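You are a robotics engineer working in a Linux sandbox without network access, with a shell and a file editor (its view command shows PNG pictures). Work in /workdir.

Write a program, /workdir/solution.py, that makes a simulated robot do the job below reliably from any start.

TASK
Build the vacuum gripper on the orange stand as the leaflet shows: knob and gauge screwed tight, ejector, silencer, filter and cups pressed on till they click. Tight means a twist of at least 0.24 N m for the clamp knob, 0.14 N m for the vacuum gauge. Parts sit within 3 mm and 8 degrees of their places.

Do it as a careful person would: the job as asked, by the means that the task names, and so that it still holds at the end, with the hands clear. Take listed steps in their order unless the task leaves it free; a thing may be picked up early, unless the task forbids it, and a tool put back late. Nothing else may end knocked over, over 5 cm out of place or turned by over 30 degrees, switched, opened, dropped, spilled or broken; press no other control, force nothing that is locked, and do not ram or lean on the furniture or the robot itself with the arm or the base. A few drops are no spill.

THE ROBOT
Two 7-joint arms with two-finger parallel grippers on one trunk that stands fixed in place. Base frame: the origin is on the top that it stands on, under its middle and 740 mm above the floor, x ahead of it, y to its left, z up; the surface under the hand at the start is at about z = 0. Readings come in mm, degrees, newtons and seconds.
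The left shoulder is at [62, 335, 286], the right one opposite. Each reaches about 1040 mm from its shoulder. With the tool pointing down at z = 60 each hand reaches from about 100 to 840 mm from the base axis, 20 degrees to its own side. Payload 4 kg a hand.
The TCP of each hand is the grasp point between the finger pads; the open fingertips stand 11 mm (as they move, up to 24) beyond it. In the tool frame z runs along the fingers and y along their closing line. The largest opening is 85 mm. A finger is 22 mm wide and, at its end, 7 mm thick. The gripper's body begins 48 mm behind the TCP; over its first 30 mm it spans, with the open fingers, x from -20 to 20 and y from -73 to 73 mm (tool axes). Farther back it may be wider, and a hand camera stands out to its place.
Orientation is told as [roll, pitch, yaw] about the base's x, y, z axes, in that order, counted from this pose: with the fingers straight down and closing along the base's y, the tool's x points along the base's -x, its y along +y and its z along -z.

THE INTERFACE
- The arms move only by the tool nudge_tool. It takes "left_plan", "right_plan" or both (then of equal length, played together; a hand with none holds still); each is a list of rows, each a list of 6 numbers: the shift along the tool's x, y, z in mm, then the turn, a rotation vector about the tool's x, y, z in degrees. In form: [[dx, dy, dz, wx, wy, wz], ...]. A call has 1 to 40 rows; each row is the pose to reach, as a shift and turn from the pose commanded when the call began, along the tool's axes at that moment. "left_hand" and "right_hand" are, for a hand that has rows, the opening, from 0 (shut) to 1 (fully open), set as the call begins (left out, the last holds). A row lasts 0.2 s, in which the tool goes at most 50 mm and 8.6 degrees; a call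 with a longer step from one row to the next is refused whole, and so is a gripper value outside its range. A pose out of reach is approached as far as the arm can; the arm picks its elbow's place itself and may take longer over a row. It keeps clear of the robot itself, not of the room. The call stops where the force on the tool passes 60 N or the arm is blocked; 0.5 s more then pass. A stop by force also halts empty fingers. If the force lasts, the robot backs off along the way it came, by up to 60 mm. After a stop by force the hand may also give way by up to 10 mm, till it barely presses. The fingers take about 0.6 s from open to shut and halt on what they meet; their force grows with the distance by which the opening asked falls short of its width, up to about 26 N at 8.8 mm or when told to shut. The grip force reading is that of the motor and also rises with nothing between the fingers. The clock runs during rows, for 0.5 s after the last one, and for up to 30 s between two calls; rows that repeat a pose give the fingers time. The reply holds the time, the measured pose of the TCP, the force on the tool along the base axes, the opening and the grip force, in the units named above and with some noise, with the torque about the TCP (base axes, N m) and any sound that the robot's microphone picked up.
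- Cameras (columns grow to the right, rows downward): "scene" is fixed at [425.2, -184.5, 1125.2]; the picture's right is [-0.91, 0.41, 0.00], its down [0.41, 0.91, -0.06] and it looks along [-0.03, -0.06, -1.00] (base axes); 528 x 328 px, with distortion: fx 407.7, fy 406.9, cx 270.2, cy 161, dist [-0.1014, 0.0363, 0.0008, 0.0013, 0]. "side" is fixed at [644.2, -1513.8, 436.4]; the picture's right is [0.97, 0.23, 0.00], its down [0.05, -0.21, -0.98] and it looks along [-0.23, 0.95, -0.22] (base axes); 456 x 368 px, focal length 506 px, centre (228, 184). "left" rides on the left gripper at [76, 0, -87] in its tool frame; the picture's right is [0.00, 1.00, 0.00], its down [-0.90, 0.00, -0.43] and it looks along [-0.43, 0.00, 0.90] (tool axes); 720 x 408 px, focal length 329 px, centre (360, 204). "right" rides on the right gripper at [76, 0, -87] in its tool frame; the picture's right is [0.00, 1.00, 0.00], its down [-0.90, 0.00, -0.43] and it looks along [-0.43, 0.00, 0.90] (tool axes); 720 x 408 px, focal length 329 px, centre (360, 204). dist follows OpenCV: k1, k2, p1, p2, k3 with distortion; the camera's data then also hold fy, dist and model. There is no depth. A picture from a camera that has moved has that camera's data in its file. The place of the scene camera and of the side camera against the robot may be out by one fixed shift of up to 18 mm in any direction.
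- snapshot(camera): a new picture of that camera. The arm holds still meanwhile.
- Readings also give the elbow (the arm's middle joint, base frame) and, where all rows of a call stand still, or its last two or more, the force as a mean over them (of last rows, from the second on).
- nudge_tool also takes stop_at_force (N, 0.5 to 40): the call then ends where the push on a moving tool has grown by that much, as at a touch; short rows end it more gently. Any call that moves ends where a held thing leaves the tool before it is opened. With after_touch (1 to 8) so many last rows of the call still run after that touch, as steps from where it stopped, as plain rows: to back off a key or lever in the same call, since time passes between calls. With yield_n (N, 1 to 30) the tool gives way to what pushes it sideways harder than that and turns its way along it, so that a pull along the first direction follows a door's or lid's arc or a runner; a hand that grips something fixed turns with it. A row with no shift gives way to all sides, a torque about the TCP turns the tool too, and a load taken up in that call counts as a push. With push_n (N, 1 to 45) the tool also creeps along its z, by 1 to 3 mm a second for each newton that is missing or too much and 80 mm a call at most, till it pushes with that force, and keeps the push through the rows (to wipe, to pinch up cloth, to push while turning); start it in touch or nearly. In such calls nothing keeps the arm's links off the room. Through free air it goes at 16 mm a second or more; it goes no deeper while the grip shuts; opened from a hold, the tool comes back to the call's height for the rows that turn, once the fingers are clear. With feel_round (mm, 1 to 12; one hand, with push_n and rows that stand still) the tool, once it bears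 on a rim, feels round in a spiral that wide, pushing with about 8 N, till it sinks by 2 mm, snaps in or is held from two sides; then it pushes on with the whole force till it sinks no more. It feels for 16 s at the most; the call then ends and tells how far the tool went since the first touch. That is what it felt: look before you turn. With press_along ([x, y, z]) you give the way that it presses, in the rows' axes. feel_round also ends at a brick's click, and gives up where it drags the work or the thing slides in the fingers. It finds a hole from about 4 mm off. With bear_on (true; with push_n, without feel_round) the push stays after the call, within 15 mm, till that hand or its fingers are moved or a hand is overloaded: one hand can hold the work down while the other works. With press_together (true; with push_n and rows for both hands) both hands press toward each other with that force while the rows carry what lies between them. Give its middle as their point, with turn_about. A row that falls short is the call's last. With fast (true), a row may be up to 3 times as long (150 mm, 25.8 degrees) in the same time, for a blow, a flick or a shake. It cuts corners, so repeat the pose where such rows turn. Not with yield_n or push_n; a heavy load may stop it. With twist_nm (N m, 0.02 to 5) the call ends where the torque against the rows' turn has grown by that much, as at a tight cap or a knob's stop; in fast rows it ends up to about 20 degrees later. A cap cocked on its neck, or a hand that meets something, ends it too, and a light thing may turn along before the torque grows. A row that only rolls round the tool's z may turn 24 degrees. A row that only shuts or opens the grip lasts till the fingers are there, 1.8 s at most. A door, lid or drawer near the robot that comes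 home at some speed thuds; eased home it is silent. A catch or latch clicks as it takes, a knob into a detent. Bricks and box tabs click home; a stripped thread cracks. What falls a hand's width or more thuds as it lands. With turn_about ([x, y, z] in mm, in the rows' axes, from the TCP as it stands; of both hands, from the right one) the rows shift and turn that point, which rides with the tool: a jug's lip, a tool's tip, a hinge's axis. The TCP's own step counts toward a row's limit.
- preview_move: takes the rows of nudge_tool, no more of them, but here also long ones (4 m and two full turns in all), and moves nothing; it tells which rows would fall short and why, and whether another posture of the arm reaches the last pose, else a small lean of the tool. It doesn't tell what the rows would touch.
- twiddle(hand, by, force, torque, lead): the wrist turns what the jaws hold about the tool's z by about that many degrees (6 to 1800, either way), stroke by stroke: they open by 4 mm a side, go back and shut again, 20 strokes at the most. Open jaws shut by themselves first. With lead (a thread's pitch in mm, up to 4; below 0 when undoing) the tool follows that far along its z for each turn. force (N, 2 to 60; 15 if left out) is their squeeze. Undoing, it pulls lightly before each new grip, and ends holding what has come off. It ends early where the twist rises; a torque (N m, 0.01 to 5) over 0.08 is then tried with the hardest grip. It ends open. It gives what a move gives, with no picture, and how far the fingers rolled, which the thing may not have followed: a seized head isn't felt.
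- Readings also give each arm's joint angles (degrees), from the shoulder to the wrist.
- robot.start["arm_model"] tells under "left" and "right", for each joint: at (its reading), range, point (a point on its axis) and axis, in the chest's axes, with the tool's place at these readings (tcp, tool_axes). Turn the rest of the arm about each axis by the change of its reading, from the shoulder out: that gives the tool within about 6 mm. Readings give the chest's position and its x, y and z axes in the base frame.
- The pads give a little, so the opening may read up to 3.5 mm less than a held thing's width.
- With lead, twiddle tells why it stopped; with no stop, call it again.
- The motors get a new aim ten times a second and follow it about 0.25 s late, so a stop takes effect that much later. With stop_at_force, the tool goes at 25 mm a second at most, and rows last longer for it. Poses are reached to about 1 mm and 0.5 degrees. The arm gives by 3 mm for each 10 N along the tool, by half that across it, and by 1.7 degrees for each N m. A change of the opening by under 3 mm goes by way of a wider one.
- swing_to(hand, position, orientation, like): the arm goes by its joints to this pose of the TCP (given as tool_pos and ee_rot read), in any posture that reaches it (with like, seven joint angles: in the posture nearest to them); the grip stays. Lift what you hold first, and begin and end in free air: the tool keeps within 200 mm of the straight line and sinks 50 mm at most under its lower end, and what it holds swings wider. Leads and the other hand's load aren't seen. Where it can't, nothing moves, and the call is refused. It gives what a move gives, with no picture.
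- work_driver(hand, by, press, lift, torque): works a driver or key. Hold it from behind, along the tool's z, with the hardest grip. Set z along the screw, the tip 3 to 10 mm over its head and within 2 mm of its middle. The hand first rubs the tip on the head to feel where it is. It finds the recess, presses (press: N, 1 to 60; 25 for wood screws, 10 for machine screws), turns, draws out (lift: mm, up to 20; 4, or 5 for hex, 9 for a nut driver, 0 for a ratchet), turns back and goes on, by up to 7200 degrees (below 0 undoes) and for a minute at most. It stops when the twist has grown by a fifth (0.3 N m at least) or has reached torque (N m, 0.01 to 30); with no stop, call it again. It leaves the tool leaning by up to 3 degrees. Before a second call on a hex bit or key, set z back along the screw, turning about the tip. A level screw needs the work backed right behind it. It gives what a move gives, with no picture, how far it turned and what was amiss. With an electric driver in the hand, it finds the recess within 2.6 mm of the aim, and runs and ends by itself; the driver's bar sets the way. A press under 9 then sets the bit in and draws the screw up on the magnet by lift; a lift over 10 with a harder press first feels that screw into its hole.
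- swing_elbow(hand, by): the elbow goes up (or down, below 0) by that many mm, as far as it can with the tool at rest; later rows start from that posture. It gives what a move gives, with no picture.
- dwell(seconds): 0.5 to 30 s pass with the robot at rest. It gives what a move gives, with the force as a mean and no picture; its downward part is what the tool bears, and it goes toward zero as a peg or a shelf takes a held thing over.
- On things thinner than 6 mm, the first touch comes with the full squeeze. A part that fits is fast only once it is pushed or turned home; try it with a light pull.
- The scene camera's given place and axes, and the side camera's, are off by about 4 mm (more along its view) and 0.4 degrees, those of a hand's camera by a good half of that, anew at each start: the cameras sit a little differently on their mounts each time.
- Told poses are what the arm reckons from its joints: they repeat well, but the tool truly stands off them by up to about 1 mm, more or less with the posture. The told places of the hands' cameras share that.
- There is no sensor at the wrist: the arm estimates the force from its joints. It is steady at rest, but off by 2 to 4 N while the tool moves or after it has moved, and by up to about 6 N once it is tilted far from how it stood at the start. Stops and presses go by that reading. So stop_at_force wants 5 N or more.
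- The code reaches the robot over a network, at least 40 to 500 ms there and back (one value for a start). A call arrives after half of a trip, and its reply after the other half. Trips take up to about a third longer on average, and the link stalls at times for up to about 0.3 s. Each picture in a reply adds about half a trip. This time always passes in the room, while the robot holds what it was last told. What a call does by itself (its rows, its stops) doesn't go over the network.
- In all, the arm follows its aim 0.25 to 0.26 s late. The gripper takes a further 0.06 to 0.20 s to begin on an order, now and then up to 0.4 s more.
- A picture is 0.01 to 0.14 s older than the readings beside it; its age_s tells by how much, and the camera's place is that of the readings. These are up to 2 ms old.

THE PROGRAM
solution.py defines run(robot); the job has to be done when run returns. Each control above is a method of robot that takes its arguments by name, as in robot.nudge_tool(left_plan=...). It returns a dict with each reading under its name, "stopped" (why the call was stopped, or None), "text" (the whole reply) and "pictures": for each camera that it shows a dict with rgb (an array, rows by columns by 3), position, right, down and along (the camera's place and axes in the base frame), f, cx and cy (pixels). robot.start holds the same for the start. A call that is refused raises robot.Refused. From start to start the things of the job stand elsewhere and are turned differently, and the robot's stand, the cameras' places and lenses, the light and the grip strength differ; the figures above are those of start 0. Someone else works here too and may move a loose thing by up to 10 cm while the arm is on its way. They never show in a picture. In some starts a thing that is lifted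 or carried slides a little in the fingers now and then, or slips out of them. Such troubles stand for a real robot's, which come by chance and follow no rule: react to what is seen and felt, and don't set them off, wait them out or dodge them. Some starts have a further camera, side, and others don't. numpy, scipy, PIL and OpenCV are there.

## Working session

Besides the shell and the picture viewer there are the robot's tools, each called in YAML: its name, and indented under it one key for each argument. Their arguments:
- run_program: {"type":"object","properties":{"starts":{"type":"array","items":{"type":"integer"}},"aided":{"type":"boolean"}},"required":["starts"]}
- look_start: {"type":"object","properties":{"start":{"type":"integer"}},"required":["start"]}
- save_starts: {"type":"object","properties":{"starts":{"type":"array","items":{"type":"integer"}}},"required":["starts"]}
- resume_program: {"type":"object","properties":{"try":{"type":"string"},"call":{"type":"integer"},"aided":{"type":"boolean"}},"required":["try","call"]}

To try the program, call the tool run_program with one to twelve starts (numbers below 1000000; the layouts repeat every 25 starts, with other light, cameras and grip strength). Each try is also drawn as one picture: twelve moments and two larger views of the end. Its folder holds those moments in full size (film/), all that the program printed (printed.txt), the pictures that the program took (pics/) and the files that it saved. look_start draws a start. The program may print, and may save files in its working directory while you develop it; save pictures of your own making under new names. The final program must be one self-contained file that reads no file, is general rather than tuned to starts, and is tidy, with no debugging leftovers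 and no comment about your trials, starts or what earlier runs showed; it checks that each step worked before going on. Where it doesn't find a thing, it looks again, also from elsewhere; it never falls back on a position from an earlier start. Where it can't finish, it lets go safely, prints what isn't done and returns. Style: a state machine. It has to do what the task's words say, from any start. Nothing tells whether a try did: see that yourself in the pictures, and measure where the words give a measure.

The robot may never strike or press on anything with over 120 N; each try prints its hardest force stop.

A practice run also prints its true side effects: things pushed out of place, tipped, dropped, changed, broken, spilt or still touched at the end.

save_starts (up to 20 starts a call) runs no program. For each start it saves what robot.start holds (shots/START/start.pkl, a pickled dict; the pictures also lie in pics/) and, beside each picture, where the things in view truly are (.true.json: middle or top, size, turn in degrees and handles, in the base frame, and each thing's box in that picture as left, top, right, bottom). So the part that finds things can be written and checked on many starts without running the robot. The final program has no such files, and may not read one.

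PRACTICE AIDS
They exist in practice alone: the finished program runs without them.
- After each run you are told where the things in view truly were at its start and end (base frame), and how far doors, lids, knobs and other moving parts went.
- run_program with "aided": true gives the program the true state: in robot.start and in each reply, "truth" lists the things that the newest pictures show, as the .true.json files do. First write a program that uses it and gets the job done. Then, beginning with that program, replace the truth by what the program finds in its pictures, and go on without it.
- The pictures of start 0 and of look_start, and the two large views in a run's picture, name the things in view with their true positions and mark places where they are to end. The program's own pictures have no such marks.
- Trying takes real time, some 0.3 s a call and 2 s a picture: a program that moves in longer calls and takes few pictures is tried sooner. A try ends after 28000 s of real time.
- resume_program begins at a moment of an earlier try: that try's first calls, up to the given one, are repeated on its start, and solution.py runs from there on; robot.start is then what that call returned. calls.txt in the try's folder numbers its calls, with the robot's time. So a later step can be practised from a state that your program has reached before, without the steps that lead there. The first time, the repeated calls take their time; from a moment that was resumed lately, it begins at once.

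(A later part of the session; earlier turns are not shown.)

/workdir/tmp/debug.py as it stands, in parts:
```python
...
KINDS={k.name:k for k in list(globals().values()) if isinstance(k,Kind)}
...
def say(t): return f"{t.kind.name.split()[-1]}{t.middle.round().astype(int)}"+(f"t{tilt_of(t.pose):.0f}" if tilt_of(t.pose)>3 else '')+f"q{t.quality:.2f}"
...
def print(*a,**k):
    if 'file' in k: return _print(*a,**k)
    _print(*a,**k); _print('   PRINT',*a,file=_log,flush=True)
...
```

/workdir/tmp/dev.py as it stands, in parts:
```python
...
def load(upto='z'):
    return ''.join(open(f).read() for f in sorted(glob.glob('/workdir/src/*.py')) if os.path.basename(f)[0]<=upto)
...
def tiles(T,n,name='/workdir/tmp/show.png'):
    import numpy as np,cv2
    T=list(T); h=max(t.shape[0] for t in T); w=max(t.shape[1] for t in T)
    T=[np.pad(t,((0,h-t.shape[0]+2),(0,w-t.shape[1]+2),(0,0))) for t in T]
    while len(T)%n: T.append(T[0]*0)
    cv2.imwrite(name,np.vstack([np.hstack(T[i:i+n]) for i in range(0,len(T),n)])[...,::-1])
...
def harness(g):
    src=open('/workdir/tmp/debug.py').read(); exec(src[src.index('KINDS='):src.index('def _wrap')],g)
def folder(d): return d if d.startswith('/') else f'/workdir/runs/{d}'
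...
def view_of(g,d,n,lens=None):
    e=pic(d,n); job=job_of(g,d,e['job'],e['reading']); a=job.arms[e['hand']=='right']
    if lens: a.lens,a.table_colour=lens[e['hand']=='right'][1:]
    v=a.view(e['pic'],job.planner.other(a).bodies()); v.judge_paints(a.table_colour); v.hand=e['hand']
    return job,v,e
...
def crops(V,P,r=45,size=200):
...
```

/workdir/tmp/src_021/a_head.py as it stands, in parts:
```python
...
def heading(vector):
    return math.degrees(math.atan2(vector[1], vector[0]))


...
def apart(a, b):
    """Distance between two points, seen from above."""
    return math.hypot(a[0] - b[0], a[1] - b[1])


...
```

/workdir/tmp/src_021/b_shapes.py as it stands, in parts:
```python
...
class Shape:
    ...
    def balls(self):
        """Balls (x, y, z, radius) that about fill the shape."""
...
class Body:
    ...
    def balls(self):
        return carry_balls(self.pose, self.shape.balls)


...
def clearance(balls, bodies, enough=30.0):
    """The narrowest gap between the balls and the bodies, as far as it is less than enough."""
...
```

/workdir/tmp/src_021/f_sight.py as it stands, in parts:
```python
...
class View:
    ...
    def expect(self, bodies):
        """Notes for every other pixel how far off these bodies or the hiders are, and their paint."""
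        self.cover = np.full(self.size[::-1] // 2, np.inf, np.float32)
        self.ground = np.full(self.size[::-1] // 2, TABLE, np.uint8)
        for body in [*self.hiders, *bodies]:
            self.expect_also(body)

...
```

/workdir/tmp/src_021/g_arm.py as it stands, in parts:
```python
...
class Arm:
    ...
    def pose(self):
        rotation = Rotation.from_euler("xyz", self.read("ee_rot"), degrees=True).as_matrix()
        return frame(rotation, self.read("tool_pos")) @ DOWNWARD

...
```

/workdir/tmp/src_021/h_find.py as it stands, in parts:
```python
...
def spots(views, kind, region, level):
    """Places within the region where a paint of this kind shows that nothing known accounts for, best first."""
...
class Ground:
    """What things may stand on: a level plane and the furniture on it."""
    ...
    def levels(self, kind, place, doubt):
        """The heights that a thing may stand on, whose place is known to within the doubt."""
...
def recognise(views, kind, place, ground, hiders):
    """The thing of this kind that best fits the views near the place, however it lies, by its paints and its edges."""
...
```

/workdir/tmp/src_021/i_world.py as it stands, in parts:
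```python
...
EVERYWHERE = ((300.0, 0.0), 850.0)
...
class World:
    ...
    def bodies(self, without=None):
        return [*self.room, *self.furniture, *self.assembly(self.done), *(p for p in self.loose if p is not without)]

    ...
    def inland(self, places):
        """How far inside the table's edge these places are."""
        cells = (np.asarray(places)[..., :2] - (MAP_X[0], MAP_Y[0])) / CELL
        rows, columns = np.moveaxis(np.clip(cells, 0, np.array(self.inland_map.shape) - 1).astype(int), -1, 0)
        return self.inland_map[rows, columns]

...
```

```bash
cd /workdir && cat src/k_job.py
```

```text
# ---------------------------------------------------------------- the job

TOUCH = 8.0   # the push that tells of a touch
PLAY = 11.0   # how much wider than a part the fingers open to let it go
MOST_TRIES = Counter(setbacks=12, trips=24, looks=60, searches=12, verifications=8)   # within one step of the leaflet


class State(Enum):
    SURVEY = auto()
    CHOOSE = auto()
    SEARCH = auto()
    APPROACH = auto()
    GRASP = auto()
    CARRY = auto()
    SET_DOWN = auto()
    ALIGN = auto()
    INSERT = auto()
    SCREW = auto()
    PRESS = auto()
    VERIFY = auto()
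    RETAKE = auto()
    RECOVER = auto()
    FINISH = auto()


class Job:
    """The state machine. Each state is the method of its name, and returns the next state."""

    def __init__(self, robot):
        self.link = Link(robot)
        self.arms = [Arm(self.link, "left"), Arm(self.link, "right")]
        self.world = World(self.arms)
        self.planner = Planner(self.arms, self.world)
        self.plan = None
        self.hold = None         # the tool's pose in the axes of the plan's part, while that is in the fingers
        self.on_pin = None       # how high over its seat the part is, once it has left the fingers there
        self.felt_home = False   # whether it was felt to seat, to click or to come tight
        self.in_sight = None     # the loose part that the hand has just had a close look at
        self.lead = None         # the region in which a part has gone missing
        self.tries, self.alignments = Counter(), 0

    def run(self):
        state = State.SURVEY
        while state is not State.FINISH and self.tries["setbacks"] < MOST_TRIES["setbacks"] + 4:
            try:
                state = getattr(self, state.name.lower())()
            except Trouble as trouble:
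                print(f"{state.name.lower()}: {trouble}")
                self.tries["setbacks"] += 1
                state = State.RECOVER
        self.finish()

    # -- the part in the fingers

    @property
    def holding(self):
        return self.hold is not None

    @property
    def held(self):
        return Thing.at(self.plan.part.kind, self.plan.arm.pose @ inverse(self.hold))

    def load(self, arm):
        """Balls that fill what the arm holds, in tool axes."""
        if self.holding and arm is self.plan.arm:
            return carry_balls(inverse(self.hold), self.plan.part.shape.balls)
        return NO_BALLS

    def dropped(self):
        return self.holding and self.plan.arm.opening < 8

    def check_hold(self):
        if self.dropped():
            raise Trouble(f"the {self.plan.part.kind.name} has slipped out of the fingers")

    def take(self, tool):
        """Brings the open fingers to the pose and shuts them on the plan's part."""
        plan, arm, kind = self.plan, self.plan.arm, self.plan.part.kind
        arm.glide(tool, step=10, stop_at_force=TOUCH)
        if np.linalg.norm(difference(arm.pose, tool)[:3]) > 2.8:
            raise Trouble(f"the fingers met something on their way to the {kind.name}")
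        arm.grip(0)
        found = arm.opening
        if not -4.5 < found - plan.width < 2:
            arm.grip(max(plan.opening, found + 8))
            raise Trouble(f"the fingers shut to {found:.0f} mm, which is not the {kind.name}")
        self.hold = plan.hold

    def let_go(self):
        self.plan.arm.grip(self.plan.width + PLAY)
        self.hold = None

    def measure_hold(self, view):
        """Fits the held part to the view, since it may have slid or turned between the pads."""
        part = Body(self.plan.part.shape, view.tool @ inverse(self.hold))
        anchor, fits = frame(view.tool[:3, :3], part.middle), []
        for slip in (np.eye(4), *(shift(z=slide) for slide in (5, 10)), *(shift(slide) for slide in (-10, -5, 5, 10)),
                     *(turn(y=pitch) for pitch in (-12, 12))):
            guess = anchor @ slip @ inverse(anchor)
            move, share = fit_edges([view], [Body(part.shape, guess @ part.pose)], (3, 0.3, 3, 0.2, 4, 0.3),
                                    (8, 5, 3, 2, 1.5), anchor=guess @ anchor)
            fits.append((share - 0.05 * bool(fits), move @ guess))
        _, move = max(fits, key=lambda fit: fit[0])
        change = difference(anchor, move @ anchor)
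        if np.linalg.norm(change[:3]) < 2.5 and abs(change[4]) < 4:
            move, _ = fit_edges([view], [part], (1.5, 0.2, 0.6, 0.1, 0.5, 0.2), (6, 4, 3, 2, 1.5), anchor=anchor)
        self.hold = inverse(move @ part.pose) @ view.tool

    def over_seat(self, height):
        """The tool's pose that has the part this high above its seat, as they were last seen."""
        plan = self.plan
        seat = self.world.seat(plan.step)
        yaw = 0 if plan.step.kind.sides else heading(plan.goal[:, 0]) - heading(seat[:, 0])
        return seat @ shift(z=height) @ turn(z=yaw) @ (self.hold if self.holding else plan.hold)

    def height(self):
        """How high above its seat the part is, by the pose of the tool."""
        return self.plan.arm.pose[2, 3] - self.over_seat(0)[2, 3]

    def atop(self):
        """Whether the part has come no further than the top of its pin."""
        return self.height() > self.plan.step.entry - 2.2 and not self.link.clicked

    def lower(self, depth):
        """Goes straight down till the part touches, or would be that far below its seat."""
        arm = self.plan.arm
        arm.glide(lifted(arm.aim, self.over_seat(-depth)[2, 3] - arm.aim[2, 3]), step=3, rest=0, stop_at_force=TOUCH)
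        self.check_hold()

    # -- getting about

    def go(self, arm, pose, **options):
        """A straight move through free air, that has to arrive."""
        for _ in range(2):
            reply = arm.glide(pose, **options)
            self.check_hold()
            if np.linalg.norm(difference(arm.pose, pose)) < 3:
                return
            if reply["stopped"]:
                break
            arm.aim = arm.pose
        raise Trouble(f"the {arm.name} hand fell short of its pose")

    def way_out(self, arm, pose, gap):
        """The nearest pose, straight up or back along the fingers, with the hand and its load that far clear of all."""
        hand, bodies = hand_balls(arm.opening), self.world.bodies()
        carried = np.r_[hand, self.load(arm)]
        least = clearance(carry_balls(pose, hand), bodies, 4) - 2
        poses = [pose]
        for back in (UP, -pose[:3, 2]):
            poses += itertools.takewhile(
                lambda pose: arm.reaches(pose, 2) and clearance(carry_balls(pose, hand), bodies) > least,
                (shift(*back * distance) @ pose for distance in range(10, 161, 10)))
        return max(poses, key=lambda pose: clearance(carry_balls(pose, carried), [LITTER, *bodies], gap))

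    def rise(self, arm, gap=28):
        pose = self.way_out(arm, arm.aim, gap)
        if pose is not arm.aim:
            arm.glide(pose, step=15, rest=0)
            self.check_hold()

    def travel(self, arm, target):
        """Swings the arm to the target, round all that is known, and by another way if the robot refuses one."""
        self.rise(arm)
        obstacles, barred = [LITTER, *self.world.bodies(), *self.planner.other(arm).bodies()], []
        while len(barred) < 6 and (way := arm.route(target, obstacles, self.load(arm), barred)):
            for pose in way:
                try:
                    arm.swing(pose)
                except Refusal:
                    barred.append(np.r_[arm.read("joint angles"), arm.chain.solve(pose)])
                    break
                self.check_hold()
            else:
                return
        raise Trouble(f"there is no clear way for the {arm.name} arm")

    def park(self, arm):
        if np.linalg.norm(difference(arm.aim, self.planner.parking[arm])) > 10:
            self.travel(arm, self.planner.parking[arm])

    def set_out(self, arm, opening):
        """Clears the other arm away and opens this one's fingers in free air."""
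        self.park(self.planner.other(arm))
        if abs(arm.opening - opening) > 3:
            self.rise(arm)
            arm.grip(opening)

    def come_to(self, arm, pose):
        """Brings the hand to the pose, the last stretch in a straight line."""
        way = difference(arm.aim, pose)
        if apart(arm.aim[:3, 3], pose[:3, 3]) > 12 or np.linalg.norm(way[3:]) > 16:
            self.travel(arm, self.way_out(arm, pose, 40))
        self.go(arm, pose)

    # -- looking

    def look(self, arm):
        view = arm.view(arm.picture(), self.planner.other(arm).bodies())
        view.judge_paints(arm.table_colour)
        return view

    def scan(self, region, height, views=()):
        """These views and further ones of the region, from as many places as it takes."""
        views, self.in_sight = list(views), None
        for arm, pose in self.planner.lookouts(region, height, views):
            try:
                self.set_out(arm, FULL_OPENING)
                self.travel(arm, pose)
            except Trouble as trouble:
                print(f"look round: {trouble}")
                continue
            views.append(self.look(arm))
            if region is EVERYWHERE:
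                views[-1].expect(self.world.bodies())
                self.world.inland_map = np.maximum(self.world.inland_map, map_table(views))
        return views

    def doubt(self, part):
        """Forgets where the part was, so that it is looked for round there."""
        self.world.loose.remove(part)
        self.lead = (part.middle[:2], 130 + part.shape.reach / 2)

    def look_closely(self, arm, part):
        """Checks from above that the part is where it is thought to be, and notes what has changed round it."""
        view = self.look(arm)
        if not self.world.confirm(view, part):
            self.doubt(part)
            raise Trouble(f"the {part.kind.name} isn't as it was")
        self.world.update([view], (part.middle[:2], 90))
        self.in_sight = part

    # -- the states

    def survey(self):
        """Draws the hands back, calibrates their cameras and finds everything on the table."""
        world, views = self.world, []
        for arm in self.arms:
            arm.glide(lifted(arm.aim, max(350 - arm.aim[2, 3], 0)), rest=0, opening=FULL_OPENING)
            offset = arm.aim[:2, 3] - arm.chain.shoulder[:2]
            arm.glide(shift(*unit(offset) * 300 - offset) @ arm.aim, step=45)
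        for yaw in (0, 50, 100):
            for arm in self.arms:
                arm.swing(shift(270, 150 * arm.side - 50, 350) @ turn(z=arm.side * yaw) @ DOWNWARD)
            for arm in self.arms:
                picture = arm.picture()
                if arm.table_colour is None:
                    arm.lens = calibrate_lens([self.link.robot.start["pictures"][arm.name], picture])
                    arm.table_colour = arm.view(picture, ()).table_colour()
                views.append(arm.view(picture, self.planner.other(arm).bodies()))
                views[-1].judge_paints(arm.table_colour)
            if world.find_stand(views):
                break
        else:
            raise Trouble("the stand is nowhere to be seen")
        self.planner.choose_parking()
        world.expect(views)
        views = self.scan(EVERYWHERE, 300, views) + self.scan((world.stand.middle[:2], 90), 190)
        world.find_furniture(views)
        world.update(views, EVERYWHERE)
        return State.SEARCH if world.missing() else State.CHOOSE

    def choose(self):
        """Decides which part goes where next."""
        last, self.plan = self.plan, None
        if self.world.done == len(LEAFLET) or self.tries - MOST_TRIES:
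            return State.FINISH
        plan = self.plan = None if self.lead else self.planner.next_plan()
        if plan is None:
            return State.SEARCH
        way = difference(plan.arm.aim, plan.short_of_grasp(LOOK_RISE))
        there = np.linalg.norm(way[:3]) < 14 and np.linalg.norm(way[3:]) < 17
        return State.GRASP if there and plan.part is self.in_sight and plan.arm is last.arm else State.APPROACH

    def search(self):
        """Looks afresh where a part has gone missing or, with no such lead, all over the table; then on the assembly."""
        world, kind = self.world, LEAFLET[self.world.done].kind
        self.tries["searches"] += 1
        region, self.lead = self.lead or EVERYWHERE, None
        if region is EVERYWHERE:
            self.tries["searches"] += 2
            self.planner.failures.clear()
            world.loose = [part for part in world.loose if part.kind is not kind]
        views = self.scan(region, (260 if region is EVERYWHERE else 210) + 20 * (self.tries["searches"] // 3 % 3 - 1))
        if views:
            world.update(views, region)
        if world.missing() and apart(region[0], world.stand.middle) < region[1]:
            views = self.scan((world.stand.middle[:2], 120), 230, views)
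            if views:
                world.find_fallen(views)
        return State.CHOOSE

    def approach(self):
        """Takes a close look at the part from a little short of its grasp."""
        plan = self.plan
        self.tries["looks"] += 1
        self.set_out(plan.arm, wide_opening(plan.part.kind))
        self.come_to(plan.arm, plan.short_of_grasp(LOOK_RISE))
        self.look_closely(plan.arm, plan.part)
        return State.CHOOSE

    def grasp(self):
        """Picks the part up."""
        plan = self.plan
        self.tries["trips"] += 1
        self.in_sight = None
        self.go(plan.arm, plan.short_of_grasp(LOOK_RISE - 12), opening=plan.opening)
        self.doubt(plan.part)
        self.take(plan.grasp)
        self.lead = None
        self.go(plan.arm, lifted(plan.grasp, LIFT), step=6, rest=0)
        return State.CARRY

    def carry(self):
        """Brings the part over its place. The frame hides the stand, so it stops beside it for a look."""
        plan, arm = self.plan, self.plan.arm
        if plan.step is None:
            self.come_to(arm, lifted(plan.goal @ self.hold, 45))
            return State.SET_DOWN
        self.alignments = 0
        hover = plan.step.entry + HOVER
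        asides = [shift(*plan.goal[:3, 1] * side) @ self.over_seat(hover + 20) for side in (-80, 80)]
        aside = next((pose for pose in asides if arm.reaches(pose, 8)), None)
        if plan.step.kind is FRAME and aside is not None:
            self.come_to(arm, aside)
            self.world.refit(self.look(arm), self.world.done, [self.held])
            self.go(arm, self.over_seat(hover + 20))
        self.come_to(arm, self.over_seat(hover))
        return State.ALIGN

    def set_down(self):
        """Stands the part on the table, and looks how it has come to rest."""
        plan, arm, world = self.plan, self.plan.arm, self.world
        view = self.look(arm)
        self.measure_hold(view)
        world.update([view], (plan.goal[:2, 3], 70), held=self.held)
        part, tool = settled(plan.part.kind, plan.goal), plan.goal @ self.hold
        if clearance(part.balls(), world.loose) < 10:
            raise Trouble("the place on the table is taken")
        self.go(arm, lifted(tool, 14))
        arm.glide(lifted(tool, -5), step=3, rest=0, stop_at_force=6)
        self.check_hold()
        self.let_go()
        world.loose.append(part)
        arm.glide(lifted(arm.aim, 25), step=8, rest=0)
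        self.go(arm, lifted(tool, LOOK_RISE), opening=wide_opening(part.kind))
        self.look_closely(arm, part)
        return State.CHOOSE

    def align(self):
        """Measures the held part and its pin in one picture, and brings them in line."""
        arm, step = self.plan.arm, self.plan.step
        self.alignments += 1
        if self.alignments > 3:
            raise Trouble(f"the {step.kind.name} doesn't go onto its pin")
        view = self.look(arm)
        self.measure_hold(view)
        if step.kind is not FRAME:
            self.world.refit(view, self.world.done, [self.held])
        if tilt_of(self.hold) < 168 or not -6 < arm.opening - step.kind.width < 3:
            raise Trouble(f"the {step.kind.name} has turned in the fingers")
        self.go(arm, self.over_seat(step.entry + 4), step=5, rest=2)
        return State.INSERT

    def insert(self):
        """Lowers the part over its pin, and feels for the pin where the part lands on top of it."""
        arm, step = self.plan.arm, self.plan.step
        self.link.clicked = self.felt_home = False
        self.lower(3)
        if self.height() > 2.5 if step.joint is Joint.LAID else self.atop():
            self.measure_hold(self.look(arm))
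        if self.atop():
            arm.feel_round()
            self.check_hold()
            if self.atop():
                self.go(arm, self.over_seat(step.entry + HOVER), step=8)
                return State.ALIGN
            self.lower(3)
        self.on_pin = self.height()
        if step.joint is not Joint.LAID:
            return State.SCREW if step.joint is Joint.SCREWED else State.PRESS
        self.felt_home = self.on_pin < 2.5
        if not self.felt_home and self.tries["verifications"] % 3 == 2:
            self.tries["verifications"] += 1
            raise Trouble(f"the {step.kind.name} jams on its pin")
        self.let_go()
        return State.VERIFY

    def screw(self):
        """Takes the part anew, true to its thread, and turns it till it is tight."""
        arm, step = self.plan.arm, self.plan.step
        true = arm.aim @ inverse(self.hold) @ self.plan.hold
        self.let_go()
        self.go(arm, lifted(true, self.over_seat(self.on_pin)[2, 3] - true[2, 3]))
        stopped = None
        while not stopped and self.height() > -3:
            stopped = self.link.call("twiddle", hand=arm.name, by=1080, force=15, torque=step.twist, lead=1.25)["stopped"]
            arm.aim = arm.pose
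        self.felt_home = "torque asked" in (stopped or "")
        return State.VERIFY

    def press(self):
        """Presses the part on, a little harder each time, till it clicks."""
        for depth in (6, 9):
            if not self.link.clicked:
                self.lower(depth)
        self.let_go()
        self.felt_home = self.link.clicked
        return State.VERIFY

    def verify(self):
        """Looks whether the part sits at its place, from further sides if the first look leaves doubt."""
        arm, world, step = self.plan.arm, self.world, self.plan.step
        self.tries["verifications"] += 1
        above = max(step.entry, step.kind.shape.height - step.kind.tip) + 28
        arm.glide(lifted(arm.aim, max(above - self.height(), 0)), step=10)
        arm.grip(wide_opening(step.kind))
        sides = [pose for pose in (self.over_seat(above + 15) @ turn(z=yaw) for yaw in (70, -70)) if arm.reaches(pose)]
        sightings = []
        for side in (None, *sides):
            if side is not None:
                self.travel(arm, side)
            view = self.look(arm)
            world.refit(view, world.done + 1)
            sightings.append(world.measure(view, step))
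            share, height = sightings[-1]
            if share > 0.4 and height < 4 if self.felt_home else step.joint is Joint.LAID and share > 0.6 and height < 2:
                print(f"The {step.kind.name} is on.")
                world.done += 1
                self.on_pin, self.lead, self.tries = None, None, Counter()
                self.planner.failures.clear()
                return State.CHOOSE
        share, self.on_pin = max(sightings)
        if share > 0.55 and not self.tries - MOST_TRIES:
            return State.RETAKE
        self.on_pin, self.lead = None, (world.seat(step)[:2, 3], 200)
        raise Trouble(f"the {step.kind.name} isn't at its place")

    def retake(self):
        """Takes hold of a part that is on its pin but not home."""
        plan, tool = self.plan, self.over_seat(max(self.on_pin, 0))
        print(f"The {plan.step.kind.name} isn't home yet.")
        self.come_to(plan.arm, lifted(tool, LOOK_RISE - 12))
        plan.arm.grip(plan.step.kind.width + PLAY)
        self.take(tool)
        self.on_pin, self.alignments = None, 0
        return State.INSERT

    def recover(self):
        """Gets the hands into free air. A part that is still held goes back to the table."""
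        plan, self.in_sight = self.plan, None
        if self.dropped():
            self.hold, self.felt_home, self.lead = None, False, (plan.arm.pose[:2, 3], 200)
            self.on_pin = 0.0 if plan.step and apart(self.lead[0], plan.goal[:2, 3]) < 15 else None
        elif plan:
            self.planner.failures.append((plan.arm, plan.goal @ plan.hold if self.holding else plan.grasp))
        for arm in self.arms:
            arm.aim = arm.pose
            self.rise(arm, 40 if self.holding else 70)
        if self.holding:
            self.on_pin = None
            plan = replace(plan, part=self.held, start=self.held.pose, hold=self.hold, step=None)
            self.plan = replace(plan, goal=self.planner.free_place(plan))
            return State.FINISH if self.plan.goal is None else State.CARRY
        if self.on_pin is not None:
            return State.VERIFY
        return State.CHOOSE if self.planner.parking else State.SURVEY

    def finish(self):
        """Puts down what is held, takes the hands away and tells what is left to do."""
        try:
            if self.holding:
                arm = self.plan.arm
                arm.glide(lifted(arm.aim, -arm.aim[2, 3]), step=12, rest=0, stop_at_force=TOUCH)
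                self.let_go()
            for arm in self.planner.parking:
                self.park(arm)
        except Trouble as trouble:
            print(f"finish: {trouble}")
        left = [step.kind.name for step in LEAFLET[self.world.done:]]
        print(f"Not done: {', '.join(left)}." if left else "The vacuum gripper is built.")


def run(robot):
    Job(robot).run()
```

```bash
cd /workdir && cat tmp/lg.sh; cat tmp/t_why.py; grep -n "== \|plan \|TROUBLE\|PRINT" runs/022_start419/log.txt | tail -42 | cut -c1-220
```

```text
#!/bin/bash
# lg.sh run from to [width]: the log between two call numbers
awk -v a=$2 -v b=$3 '{ if ($1 ~ /^[0-9]+$/) n=$1; if (n>=a && n<=b) print }' /workdir/runs/$1/log.txt | sed -e 's/the force on the tool changed by as much as was asked.*/FORCE/; s/  */ /g; s/\[ /[/g; s/ F=\[[^]]*\]//; s/ t=[0-9]*\/[0-9.]*//; s/, real [0-9]*//; s/\.0\b//g' | cut -c1-${4:-200}
from dev import *
exec(load('k')); g=globals(); harness(g); np.set_printoptions(suppress=True,precision=0,linewidth=200)
d=sys.argv[1]; xy=(float(sys.argv[2]),float(sys.argv[3])); done=int(sys.argv[4]) if len(sys.argv)>4 else 0
f=sys.argv[5] if len(sys.argv)>5 else sorted(glob.glob(folder(d)+'/s*_choose.pkl'))[0]; job=job_of(g,d,pickle.load(open(f,'rb'))['job']); w=job.world; P=job.planner
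part=min(w.loose,key=lambda t:apart(t.middle,xy)); print(say(part),'axis',heading(part.pose[:,2]),'stand',w.stand.middle,'near',[say(t) for t in w.loose+w.furniture if t is not part and clearance(part.balls(),[t],70)<70])
def nm(b):
    return say(b) if isinstance(b,Thing) else ['plinth','mast','baseL','baseR','board','lfoot','wall'][w.room.index(b)] if b in w.room else 'other arm'
for a in job.arms:
    obs=P.obstacles(a,part,done); R={}
    for pose,hold,width,goal in ways_to_hold(part,[0,15,30,40,50,70,90,110,130,140,150,165,180]):
        tool=pose@hold; s=round(180-tilt_of(hold)); sl=min(a.chain.slack(a.chain.solve(lifted(tool,h))) for h in (0,LOOK_RISE))
        if sl<5: R.setdefault(s,[]).append((-99,f'slack{sl:.0f}')); continue
        J=[a.chain.solve(lifted(tool,h)) for h in (0,LOOK_RISE)]; hand=hand_balls(width+8)
        B=np.vstack([a.balls(J[0],hand),a.balls(J[1],hand_balls(wide_opening(part.kind))),*(carry_balls(lifted(tool,h),hand) for h in np.arange(8,LOOK_RISE,14))])
        c=sorted((round(clearance(B,[b],40)),nm(b)) for b in obs)[:2]
        R.setdefault(s,[]).append((round(P.leeway(a,tool,width+8,obs,far_opening=wide_opening(part.kind)),1),str(c)))
    for s,v in R.items(): print(a.name,s,max(v))
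619:== carry (step 12, call 402, real 1262)
624:== align (step 12, call 406, real 1276)
628:== insert (step 12, call 408, real 1279)
631:== press (step 12, call 409, real 1282)
633:== verify (step 12, call 410, real 1283)
638:   PRINT The suction cup is on.
639:== choose (step 13, call 413, real 1287)
640:   plan right cup[ 499 -585   14]q0.86 slant 0 open 46 gap 10 -> step cpu 0.2
641:== approach (step 13, call 413, real 1287)
645:== choose (step 13, call 416, real 1292)
646:   plan right cup[ 500 -585   13]q0.92 slant 0 open 46 gap 10 -> step cpu 0.2
647:== grasp (step 13, call 416, real 1292)
652:== carry (step 13, call 420, real 1298)
656:== align (step 13, call 423, real 1306)
660:== insert (step 13, call 425, real 1309)
663:== press (step 13, call 426, real 1313)
665:== verify (step 13, call 427, real 1315)
670:   PRINT The suction cup is on.
671:== choose (step 14, call 430, real 1318)
672:   plan right cup[ 346 -418   22]q0.89 slant 0 open 46 gap 10 -> step cpu 0.1
673:== approach (step 14, call 430, real 1318)
678:== choose (step 14, call 434, real 1323)
679:   plan right cup[ 346 -418   22]q0.90 slant 0 open 46 gap 10 -> step cpu 0.1
680:== grasp (step 14, call 434, real 1323)
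685:== carry (step 14, call 438, real 1328)
690:== align (step 14, call 442, real 1342)
694:== insert (step 14, call 444, real 1344)
697:== press (step 14, call 445, real 1347)
699:== verify (step 14, call 446, real 1348)
704:   PRINT The suction cup is on.
705:== choose (step 15, call 449, real 1352)
706:== search (step 15, call 449, real 1352)
749:== choose (step 15, call 490, real 1445)
750:== search (step 15, call 490, real 1445)
788:== choose (step 15, call 526, real 1555)
789:== search (step 15, call 526, real 1555)
824:== choose (step 15, call 559, real 1652)
825:== search (step 15, call 559, real 1652)
862:== choose (step 15, call 594, real 1740)
863:== search (step 15, call 594, real 1740)
907:== choose (step 15, call 636, real 1842)
910:   PRINT Not done: suction cup.
```

```bash
cd /workdir && grep -n "== search" -A0 runs/022_start415/log.txt | head -20; grep -n "== \|plan \|TROUBLE\|PRINT\|cpu" runs/022_start415/log.txt | tail -48 | cut -c1-220
```

```text
116:== search (step 0, call 87, real 243)
--
657:== search (step 13, call 410, real 1176)
--
740:== search (step 15, call 460, real 1276)
--
772:== search (step 15, call 489, real 1357)
--
800:== search (step 15, call 514, real 1416)
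--
830:== search (step 15, call 541, real 1484)
--
858:== search (step 15, call 566, real 1567)
649:== carry (step 13, call 407, real 1171)
652:   TROUBLE the right arm didn't get there: stopped (right hand): the held thing left the tool; the commanded pose is now the measured one
653:   PRINT carry: the right arm didn't get there: stopped (right hand): the held thing left the tool; the commanded pose is now the measured one
654:== recover (step 13, call 409, real 1175)
656:== choose (step 13, call 410, real 1176)
657:== search (step 13, call 410, real 1176)
671:    stand[ 352 -200   40]q0.83 tray[ 397 -454    9]q0.81 tray[410  94   8]q0.80 rest[ 286 -290    6]q0.74 cup[ 453 -230   13]q0.83 cup[ 434 -400   23]q0.82 cup[ 503 -411   12]t75q0.74 cpu 1.4
672:== choose (step 13, call 423, real 1209)
673:   plan right cup[ 434 -400   23]q0.82 slant 0 open 46 gap 10 -> step cpu 0.3
674:== approach (step 13, call 423, real 1209)
680:== choose (step 13, call 428, real 1215)
681:   plan right cup[ 434 -400   23]q0.83 slant 0 open 46 gap 10 -> step cpu 0.3
682:== grasp (step 13, call 428, real 1215)
687:== carry (step 13, call 432, real 1220)
692:== align (step 13, call 436, real 1226)
696:== insert (step 13, call 438, real 1228)
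699:== press (step 13, call 439, real 1231)
701:== verify (step 13, call 440, real 1232)
706:   PRINT The suction cup is on.
707:== choose (step 14, call 443, real 1235)
708:   plan right cup[ 453 -230   13]q0.83 slant 0 open 46 gap 10 -> step cpu 0.3
709:== approach (step 14, call 443, real 1236)
713:== choose (step 14, call 446, real 1240)
714:   plan right cup[ 452 -229   12]q0.85 slant 0 open 46 gap 10 -> step cpu 0.2
715:== grasp (step 14, call 446, real 1240)
720:== carry (step 14, call 450, real 1246)
724:== align (step 14, call 453, real 1263)
728:== insert (step 14, call 455, real 1266)
731:== press (step 14, call 456, real 1270)
733:== verify (step 14, call 457, real 1271)
738:   PRINT The suction cup is on.
739:== choose (step 15, call 460, real 1275)
740:== search (step 15, call 460, real 1276)
770:    stand[ 351 -200   40]q0.83 tray[ 397 -454    9]q0.81 tray[410  94   8]q0.80 rest[ 286 -290    6]q0.74 cup[ 504 -411   12]t75q0.68 cpu 5.4
771:== choose (step 15, call 489, real 1357)
772:== search (step 15, call 489, real 1357)
798:    stand[ 351 -200   40]q0.83 tray[ 397 -454    9]q0.81 tray[410  94   8]q0.80 rest[ 286 -290    6]q0.74 cup[ 503 -411   12]t75q0.70 cpu 5.2
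799:== choose (step 15, call 514, real 1416)
800:== search (step 15, call 514, real 1416)
828:    stand[ 351 -200   40]q0.83 tray[ 397 -454    9]q0.81 tray[410  94   8]q0.80 rest[ 286 -290    6]q0.74 cup[ 503 -411   12]t75q0.67 cpu 5.5
829:== choose (step 15, call 541, real 1484)
830:== search (step 15, call 541, real 1484)
856:    stand[ 351 -200   40]q0.83 tray[ 397 -454    9]q0.81 tray[410  94   8]q0.80 rest[ 286 -290    6]q0.74 cup[ 503 -411   13]t75q0.70 cpu 4.1
857:== choose (step 15, call 566, real 1567)
858:== search (step 15, call 566, real 1567)
884:    stand[ 351 -200   40]q0.83 tray[ 397 -454    9]q0.81 tray[410  94   8]q0.80 rest[ 286 -290    6]q0.74 cup[ 504 -411   13]t75q0.73 cpu 4.4
885:== choose (step 15, call 591, real 1639)
888:   PRINT Not done: suction cup.
```

```bash
cd /workdir && sed -n '707,749p' runs/022_start419/log.txt | grep -v "swing\|nudge" | cut -c1-260; grep -n "== survey" -A70 runs/022_start419/log.txt | grep "cpu" | head -3 | cut -c1-700; cat tmp/pics.py; cat tmp/dev.py
```

```text
 452 picture 88 right search
 455 picture 89 right search
 457 picture 90 right search
 459 picture 91 right search
 463 picture 92 left search
 466 picture 93 right search
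 469 picture 94 right search
 473 picture 95 left search
 476 picture 96 left search
 478 picture 97 left search
 480 picture 98 left search
 482 picture 99 left search
 486 picture 100 right search
 488 picture 101 right search
 490 picture 102 right search
    stand[ 352 -201   40]q0.83 tray[ 383 -445    8]q0.82 tray[413  98   8]q0.70 rest[ 234 -266    6]q0.74 cpu 6.4
== choose (step 15, call 490, real 1445)
44-    stand[ 351 -200   40]q0.83 tray[ 383 -445    8]q0.82 tray[413  98   8]q0.70 rest[ 234 -266    6]q0.74 plate[ 441 -267    6]q0.89 frame[195 125  29]q0.83 cup[ 346 -418   22]q0.89 filter[ 466 -339   16]q0.88 cup[ 588 -464   13]q0.87 cup[ 499 -585   14]q0.86 sleeve[ 182 -173   18]q0.85 knob[ 247 -511    8]q0.84 sleeve[293 -40  18]q0.81 sleeve[371 -42  18]q0.81 washer[ 235 -267   15]q0.77 sleeve[326 192  19]q0.77 silencer[ 246 -349   12]q0.76 ejector[ 358 -250   26]t19q0.75 gauge[ 139 -376   14]q0.70 cpu 15.0
from dev import *
import numpy as np,cv2
d=sys.argv[1]; T=[]
for n in sys.argv[2:]:
    im=pic(d,int(n))['pic']['rgb'].copy(); cv2.putText(im,n,(5,20),0,.6,(0,0,255),2); T.append(im)
tiles(T,2)
import sys,pickle,glob,time,os
sys.path.insert(0,'/workdir/tmp')
def load(upto='z'):
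    return ''.join(open(f).read() for f in sorted(glob.glob('/workdir/src/*.py')) if os.path.basename(f)[0]<=upto)
def start(s): return pickle.load(open(f'/workdir/shots/{s}/start.pkl','rb'))
def tiles(T,n,name='/workdir/tmp/show.png'):
    import numpy as np,cv2
    T=list(T); h=max(t.shape[0] for t in T); w=max(t.shape[1] for t in T)
    T=[np.pad(t,((0,h-t.shape[0]+2),(0,w-t.shape[1]+2),(0,0))) for t in T]
    while len(T)%n: T.append(T[0]*0)
    cv2.imwrite(name,np.vstack([np.hstack(T[i:i+n]) for i in range(0,len(T),n)])[...,::-1])
def overlay(g,view,bodies,hiders=(),size=500,pad=8,box=None):
    import numpy as np,cv2
    P=[]
    for b in bodies:
        e=b.shape.edges(g['carry'](g['inverse'](b.pose),view.eye)); P.append(g['carry'](b.pose,e[:,:3]))
    P=np.vstack(P); P=P[view.shows(P,[*bodies,*hiders])]; uv=view.project(P)
    if len(uv)==0: return np.zeros((10,10,3),np.uint8)
    lo=np.maximum(uv.min(0).astype(int)-pad,0); hi=uv.max(0).astype(int)+pad+1
    if box: lo,hi=np.array(box[:2]),np.array(box[2:])
    im=view.rgb[lo[1]:hi[1],lo[0]:hi[0]]; k=size/max(im.shape[:2])
    im=cv2.resize(im,None,fx=k,fy=k,interpolation=cv2.INTER_CUBIC)
    for a in (uv-lo+.5)*k-.5: cv2.circle(im,tuple(np.round(a).astype(int)),1,(0,255,255),-1)
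    return im
def mkview(g,pic,pos,lens,width=85.0):
    import numpy as np
    tool=g['frame'](np.array([pic['right'],pic['down'],pic['along']]).T@g['LENS'][:3,:3].T,pos)
    v=g['View'](pic,tool@lens,[g['Body'](g['finger_shape'](min(width,85)),tool)]); v.tool=tool
    return v
def ortho(v,c,half,z,res=0.5,yaw=0):
    import numpy as np,cv2
    a=np.arange(-half[0],half[0],res); b=np.arange(-half[1],half[1],res)
    X,Y=np.meshgrid(a,-b); co,si=np.cos(np.radians(yaw)),np.sin(np.radians(yaw))
    P=np.stack([c[0]+co*X-si*Y,c[1]+si*X+co*Y,0*X+z],-1)
    im=cv2.remap(v.rgb,v.project(P).astype(np.float32),None,cv2.INTER_CUBIC)
    for t in np.arange(-400,401,20):
        u=int(round((t+half[0])/res)); w=int(round((half[1]-t)/res))
        if 0<=u<im.shape[1]: im[:6,u]=255; im[-6:,u]=255; cv2.putText(im,str(t),(u-10,18),0,.33,(0,0,255),1)
        if 0<=w<im.shape[0]: im[w,:6]=255; im[w,-6:]=255; cv2.putText(im,str(t),(8,w+4),0,.33,(0,0,255),1)
    return im
def logs(run):
    out={}
    for d in sorted(glob.glob(f'/workdir/runs/{run}_start*')):
        if os.path.exists(d+'/log.pkl'): out[int(d.split('start')[1])]=pickle.load(open(d+'/log.pkl','rb'))
    return out
class FakeRobot:
    class Refused(Exception): pass
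    def __init__(s,start): s.start=start
def mkviews(g,L,cal=2):
    link=g['Link'](FakeRobot(L['start'])); arms={h:g['Arm'](link,h) for h in ('left','right')}; V=[]
    for h,a in arms.items():
        a.lens=g['calibrate_lens']([L['start']['pictures'][h]]+[e['pic'] for e in L['log'] if e['hand']==h][:cal-1])
    for e in L['log']:
        link.reading=e['reading']; a=arms[e['hand']]; o=arms['left' if e['hand']=='right' else 'right']
        v=a.view(e['pic'],o.bodies()); v.hand=e['hand']
        if a.table_colour is None: a.table_colour=v.table_colour()
        v.judge_paints(a.table_colour); V.append(v)
    return arms,V
def harness(g):
    src=open('/workdir/tmp/debug.py').read(); exec(src[src.index('KINDS='):src.index('def _wrap')],g)
def folder(d): return d if d.startswith('/') else f'/workdir/runs/{d}'
def job_of(g,d,frozen=None,reading=None):
    job=g['Job'](FakeRobot(pickle.load(open(folder(d)+'/first.pkl','rb'))))
    if frozen: g['thaw'](job,frozen)
    if reading: job.link.reading=reading
    return job
def pic(d,n): return pickle.load(open(f'{folder(d)}/p{n:03d}.pkl','rb'))
def view_of(g,d,n,lens=None):
    e=pic(d,n); job=job_of(g,d,e['job'],e['reading']); a=job.arms[e['hand']=='right']
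    if lens: a.lens,a.table_colour=lens[e['hand']=='right'][1:]
    v=a.view(e['pic'],job.planner.other(a).bodies()); v.judge_paints(a.table_colour); v.hand=e['hand']
    return job,v,e
def survey_views(g,d):
    f=sorted(glob.glob(folder(d)+'/s*_choose.pkl'))[0]; J=pickle.load(open(f,'rb'))['job']; V=[]; n=1
    while os.path.exists(f'{folder(d)}/p{n:03d}.pkl') and pic(d,n)['state']=='survey': V.append(view_of(g,d,n,J['arms'])[1]); n+=1
    return job_of(g,d,J),V
def crops(V,P,r=45,size=200):
    import numpy as np,cv2
    T=[]
    for i,v in enumerate(V):
        u=v.project(np.array(P,float))
        if v.contains(u,-10):
            k=r*v.focal/np.linalg.norm(v.eye-P); M=np.array([[2*k/size,0,u[0]-k],[0,2*k/size,u[1]-k]])
            im=cv2.warpAffine(v.rgb,M,(size,size),flags=cv2.INTER_CUBIC|cv2.WARP_INVERSE_MAP); cv2.putText(im,str(i+1),(3,12),0,.4,(0,0,255),1); T.append(im)
    return T
```

```bash
cd /workdir/tmp && export OMP_NUM_THREADS=1; timeout 250 python3 t_why.py 022_start415 503 -411 15 ../runs/022_start415/s0489_choose.pkl | cut -c1-200
```

```text
cup[ 504 -411   12]t75q0.68 axis 136.87808110782063 stand [ 351. -200.   40.] near ['tray[ 397 -454    9]q0.81']
left 30 (-27.1, "[(-26, 'cup[ 399 -287  113]q1.00'), (-18, 'frame[ 352 -199   81]q1.00')]")
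left 40 (-5.0, "[(-4, 'board'), (2, 'cup[ 399 -287  113]q1.00')]")
left 50 (-5.2, "[(-4, 'board'), (2, 'lfoot')]")
left 70 (-99, 'slack-inf')
left 90 (-99, 'slack-inf')
left 110 (-99, 'slack-inf')
right 30 (-27.1, "[(-26, 'cup[ 399 -287  113]q1.00'), (-6, 'frame[ 352 -199   81]q1.00')]")
right 40 (-5.4, "[(-4, 'board'), (2, 'cup[ 399 -287  113]q1.00')]")
right 50 (-5.6, "[(-4, 'board'), (2, 'lfoot')]")
right 70 (-5.4, "[(-4, 'board'), (3, 'lfoot')]")
right 90 (-12.1, "[(-11, 'board'), (5, 'lfoot')]")
right 110 (-10.6, "[(-9, 'wall'), (-3, 'board')]")
```

```bash
cd /workdir/tmp && export OMP_NUM_THREADS=1; cat > t_miss.py <<'E'
from dev import *
exec(load('k')); g=globals(); harness(g); np.set_printoptions(suppress=True,precision=1,linewidth=200)
d=sys.argv[1]; P=np.array([float(a) for a in sys.argv[2:5]]); kind=KINDS[sys.argv[5]]; ns=range(int(sys.argv[6]),int(sys.argv[7])+1)
V=[view_of(g,d,n) for n in ns]; job=V[-1][0]; V=[v[1] for v in V]; w=job.world
w.loose=[t for t in w.loose if apart(t.middle,P)>12]
w.expect(V); print('inland',w.inland(P),'leaflet',w.leaflet[:3,3],heading(w.leaflet[:,0]),[ (say(t),round(heading(t.pose[:,0]))) for t in w.furniture])
print('spots',spots(V,kind,EVERYWHERE,0.0)[:6])
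t=recognise(V,kind,P[:2],Ground(0.0,w.furniture),w.bodies()); print(say(t),clearance(t.balls(),w.bodies()),Ground(0.0,w.furniture).levels(kind,P,14))
tiles(crops(V,P,70,240),4)
E
python3 t_miss.py 022_start419 360 -523 23 "suction cup" 88 102
```

```text
inland 240.0 leaflet [ 502.5 -161.8   -0. ] -89.76784819957005 [('stand[ 352 -201   40]q0.83', -90), ('tray[ 383 -445    8]q0.82', 90), ('tray[413  98   8]q0.70', 90), ('rest[ 234 -266    6]q0.74', 53)]
spots [array([ 360., -523.]), array([ 510., -118.]), array([ 510., -235.]), array([ 510., -328.]), array([ 516., -289.]), array([ 333., -178.])]
cup[ 360 -523   22]q0.66 -6.950160708187843 {9}
```

View /workdir/tmp/show.png

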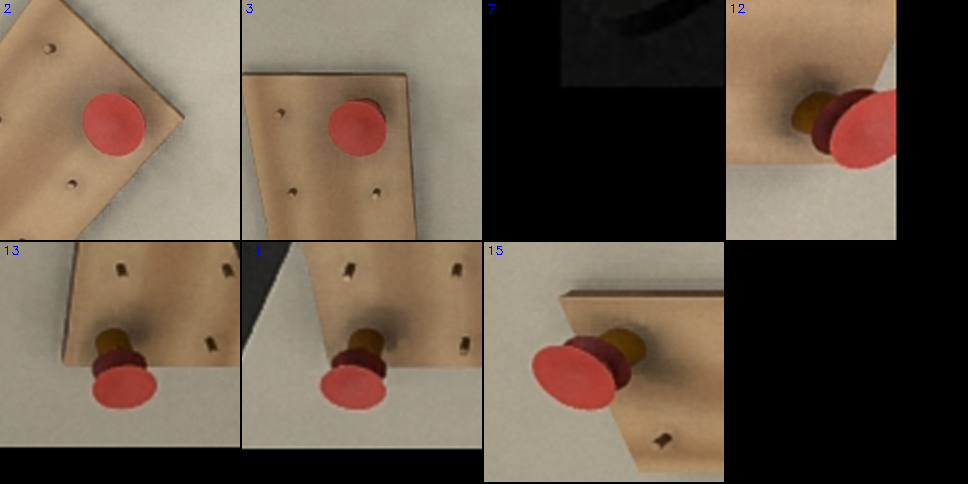

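```bash
cd /workdir && grep -n "TROUBLE" runs/022_start441/log.txt | head -6 | cut -c1-150; awk '/== choose \(step 6/{f=1} f{print}' runs/022_start441/log.txt | sed -e 's/the force on the tool changed by as much as was asked.*/FORCE/; s/  */ /g; s/\[ /[/g; s/ t=[0-9]*\/[0-9.]*//; s/, real [0-9]*//; s/\.0\b//g' | head -62 | cut -c1-330
```

```text
380:   TROUBLE the left hand fell short of its pose
408:   TROUBLE the fingers met something on their way to the silencer
480:   TROUBLE the right hand fell short of its pose
496:   TROUBLE the air filter isn't as it was
550:   TROUBLE the fingers met something on their way to the air filter
577:   TROUBLE the fingers met something on their way to the air filter
== choose (step 6, call 231)
 plan left silencer[72 -69 12]q0.76 slant 15 open 30 gap 2 -> [330. -100. 0.1] cpu 2.6
== approach (step 6, call 231)
 232 swing r p=[227.2 -130.7 480.5] r=[0.1 0.1 -129.9] F=[0.5 0.7 -0.4] w=56 [48. -6. -1. 80. 0. 106. 0.] 
 233 nudge l {'left_hand': 0.66} p=[148.8 574.3 480. ] r=[0.2 -0.1 -110.3] F=[0.4 2.1 -1.8] w=56 
 234 swing l p=[301.9 295.7 130.1] r=[-0.6 -4.9 171.6] F=[1.2 1.9 -1.3] w=56 [8. 13. 0. 133. 1. 40. -1.] 
 235 swing l p=[66. 113. 280.7] r=[-0.1 -15.1 90.2] F=[1.1 1.3 -0.5] w=56 [75. 2. -14. 112. 1. 81. 1.] 
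 236 swing l p=[71.5 -67.6 170.5] r=[0.3 -15.2 90.1] F=[-0.6 2.5 -0.1] w=56 [87. 31. -2. 93. 1. 71. 0.] 
 237 nudge l p=[71.2 -67. 90.1] r=[0.3 -15.1 90.2] F=[2. 2.2 -1.5] w=56 
 238 picture 46 left approach
== choose (step 6, call 238)
 plan left silencer[71 -68 12]q0.80 slant 15 open 24 gap 2 -> [330. -100. 0.1] cpu 2.6
== grasp (step 6, call 238)
 239 nudge l {'left_hand': 0.28} p=[71.2 -65.9 78.4] r=[-0.3 -15.1 90.3] F=[-0.2 2.8 0. ] w=23.9 
 240 nudge l {'stop_at_force': 8} p=[71.4 -66. 28.5] r=[-0.3 -15.1 90.3] F=[-0.3 2.5 -0.7] w=23.9 
 241 nudge l {'left_hand': 0} p=[71.5 -65.9 28.4] r=[0.3 -15. 90.1] F=[0.3 3.6 -1. ] w=15.7 
 242 nudge l p=[71.8 -66.2 40.9] r=[0.3 -15. 90.1] F=[-0.2 0.5 -1.7] w=15.7 
== carry (step 6, call 242)
 243 nudge l p=[71.8 -66.5 151. ] r=[0.3 -15. 90.1] F=[1.3 2.5 -1. ] w=15.7 
 244 swing l p=[66. 113.6 219.7] r=[0.3 -15. 90.2] F=[0.3 1.9 -0.2] w=15.7 [86. 6. -3. 120. 0. 69. 1.] 
 245 swing l p=[161.7 60. 129.5] r=[1. -11.8 179.1] F=[1.4 2.5 0.9] w=15.7 [58. 18. 0. 126. -16. 43. -45.] 
 246 swing l p=[328.6 -101.2 102.9] r=[0.2 -14.9 -135.2] F=[1.9 3.5 0.4] w=15.7 [49. 39. 0. 94. -20. 48. -80.] 
 247 nudge l p=[328.9 -100.8 73.7] r=[0.2 -14.9 -135.2] F=[-0.1 2.3 0.8] w=15.7 
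== set_down (step 6, call 247)
 248 picture 47 left set_down
 249 nudge l p=[326.7 -100.4 47.9] r=[0.4 -14.9 -135.5] F=[-4.6 6. 12.8] w=15.7 
 250 nudge l p=[326.6 -100.6 47.7] r=[0.4 -14.9 -135.2] F=[-9.7 12.8 24.3] w=15.7 
 TROUBLE the left hand fell short of its pose
 PRINT set_down: the left hand fell short of its pose
== recover (step 6, call 250)
 251 nudge l p=[331.5 -102.2 97.4] r=[-0.4 -15. -134.7] F=[0. 2.7 -0.5] w=15.7 
== carry (step 6, call 251)
 252 swing l p=[329. -81.7 104.1] r=[-0.3 -15. -134.7] F=[2.1 2.5 0. ] w=15.7 [48. 37. 0. 96. -21. 48. -78.] 
 253 nudge l p=[329.2 -81.4 73.1] r=[0. -14.9 -134.9] F=[1.3 2. -1.3] w=15.7 
== set_down (step 6, call 253)
 254 picture 48 left set_down
 255 nudge l p=[328.8 -80.7 43. ] r=[0. -14.9 -134.9] F=[0.6 2.4 -1. ] w=15.7 
 256 nudge l {'stop_at_force': 6} p=[329. -81.1 28.3] r=[0. -14.9 -134.9] F=[0. 2.1 -0.4] w=15.7 stopped in row 7 (left hand): FORCE
 257 nudge l {'left_hand': 0.32} p=[326.6 -79. 28.2] r=[-0.2 -14.9 -134.8] F=[-2.5 5.4 1.8] w=25.9 
 258 nudge l p=[328.8 -80.9 53.4] r=[0.1 -14.8 -134.9] F=[-0.1 1.8 0.1] w=26.8 
 259 nudge l {'left_hand': 0.66} p=[328.7 -81.1 90.4] r=[0.1 -14.8 -134.9] F=[0.8 1.8 -0.5] w=55.6 
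 260 picture 49 left set_down
== choose (step 6, call 260)
 plan right silencer[330 -79 12]q0.78 slant 0 open 30 gap 10 -> step cpu 0.2
== approach (step 6, call 260)
 261 swing l p=[513.3 394.1 170.1] r=[7.1 -11.1 -106.7] F=[0.9 1.2 -1.1] w=55.6 [-17. 28. 0. 98. -16. 55. -48.] 
 262 swing l p=[148.6 574.1 480.3] r=[0.1 0.1 -109.8] F=[0.7 3.5 -1. ] w=55.6 [-66. -6. 3. 80. 0. 106. -0.] 
 263 swing r p=[329.9 -79.3 101.1] r=[-0.2 -0.1 -134.8] F=[0.5 -0.2 0.2] w=56 [42. 26. -1. 118. 0. 36. 2.] 
 264 nudge r p=[329.7 -79.2 90.9] r=[-0.2 0. -134.8] F=[0.5 -0.3 0.6] w=56 
 265 picture 50 right approach
== choose (step 6, call 265)
 plan right silencer[330 -79 12]q0.69 slant 0 open 30 gap 10 -> step cpu 0.2
== grasp (step 6, call 265)
 266 nudge r {'right_hand': 0.35} p=[329.7 -78.7 79.1] r=[-0.2 0. -134.8] F=[1. -0.1 0.9] w=30.1 
 267 nudge r {'stop_at_force': 8} p=[329.6 -77.7 37.3] r=[-0.2 0. -134.8] F=[0.4 0.5 0. ] w=30.1 stopped in row 7 (right hand): FORCE
 TROUBLE the fingers met something on their way to the silencer
 PRINT grasp: the fingers met something on their way to the silencer
== recover (step 6, call 267)
 268 nudge r p=[329.1 -78.1 157.7] r=[-0.1 0.1 -134.9] F=[1.1 0. -1. ] w=30.1 
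== choose (step 6, call 268)
== search (step 6, call 268)
 269 nudge r {'right_hand': 1} p=[329.5 -77.7 157.2] r=[-0.1 0. -134.8] F=[0.8 0.1 -0.8] w=85.1 
```

```bash
cd /workdir/tmp && export OMP_NUM_THREADS=1; python3 pics.py 022_start441 47 49 50 51; python3 - <<'E'
from dev import *
exec(load('k')); g=globals(); harness(g); np.set_printoptions(suppress=True,precision=1,linewidth=200)
for d in ('022_start441','022_start416','022_start418','022_start443'):
    f=sorted(glob.glob(folder(d)+'/s*_choose.pkl'))[0]; J=pickle.load(open(f,'rb'))['job']
    print(d,J['leaflet'][:3,3],heading(J['leaflet'][:,0]),[(t[0],t[1][:3,3],round(t[2],2)) for t in J['furniture']])
E
```

```text
022_start441 [541.3  90.5   0. ] -136.8574584819876 [('stand', array([319.2, 104.5,  -0.2]), np.float64(0.72)), ('wide tray', array([173. , -88.4,  -0.2]), np.float64(0.68)), ('narrow tray', array([568.8, 266.4,  -0.2]), np.float64(0.9)), ('washer rest', array([203.2,  81.1,   0.1]), np.float64(0.7))]
022_start416 [472.7  61.1  -0. ] -134.56217391421674 [('stand', array([318.7, 104. ,   0.2]), np.float64(0.81)), ('wide tray', array([168.5, -91.5,   0.3]), np.float64(0.81)), ('narrow tray', array([568.2, 264.5,  -0.2]), np.float64(0.91)), ('washer rest', array([202.3,  81.4,   0.2]), np.float64(0.76))]
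022_start418 [456.9  32.5   0. ] -136.71692678354285 [('stand', array([319.8, 104.7,  -0.8]), np.float64(0.77)), ('wide tray', array([152.2, -90. ,  -0.3]), np.float64(0.85)), ('narrow tray', array([569.1, 266.1,  -0.6]), np.float64(0.85)), ('washer rest', array([201.8, 158.9,   0.6]), np.float64(0.76))]
022_start443 [456.5  31.5   0. ] -135.93506869852735 [('stand', array([319.7, 104.4,  -0.9]), np.float64(0.77)), ('wide tray', array([151.9, -90.3,  -0.7]), np.float64(0.82)), ('narrow tray', array([568.7, 265.8,  -0.7]), np.float64(0.89)), ('washer rest', array([201.8, 157.8,  -0.2]), np.float64(0.76))]
```

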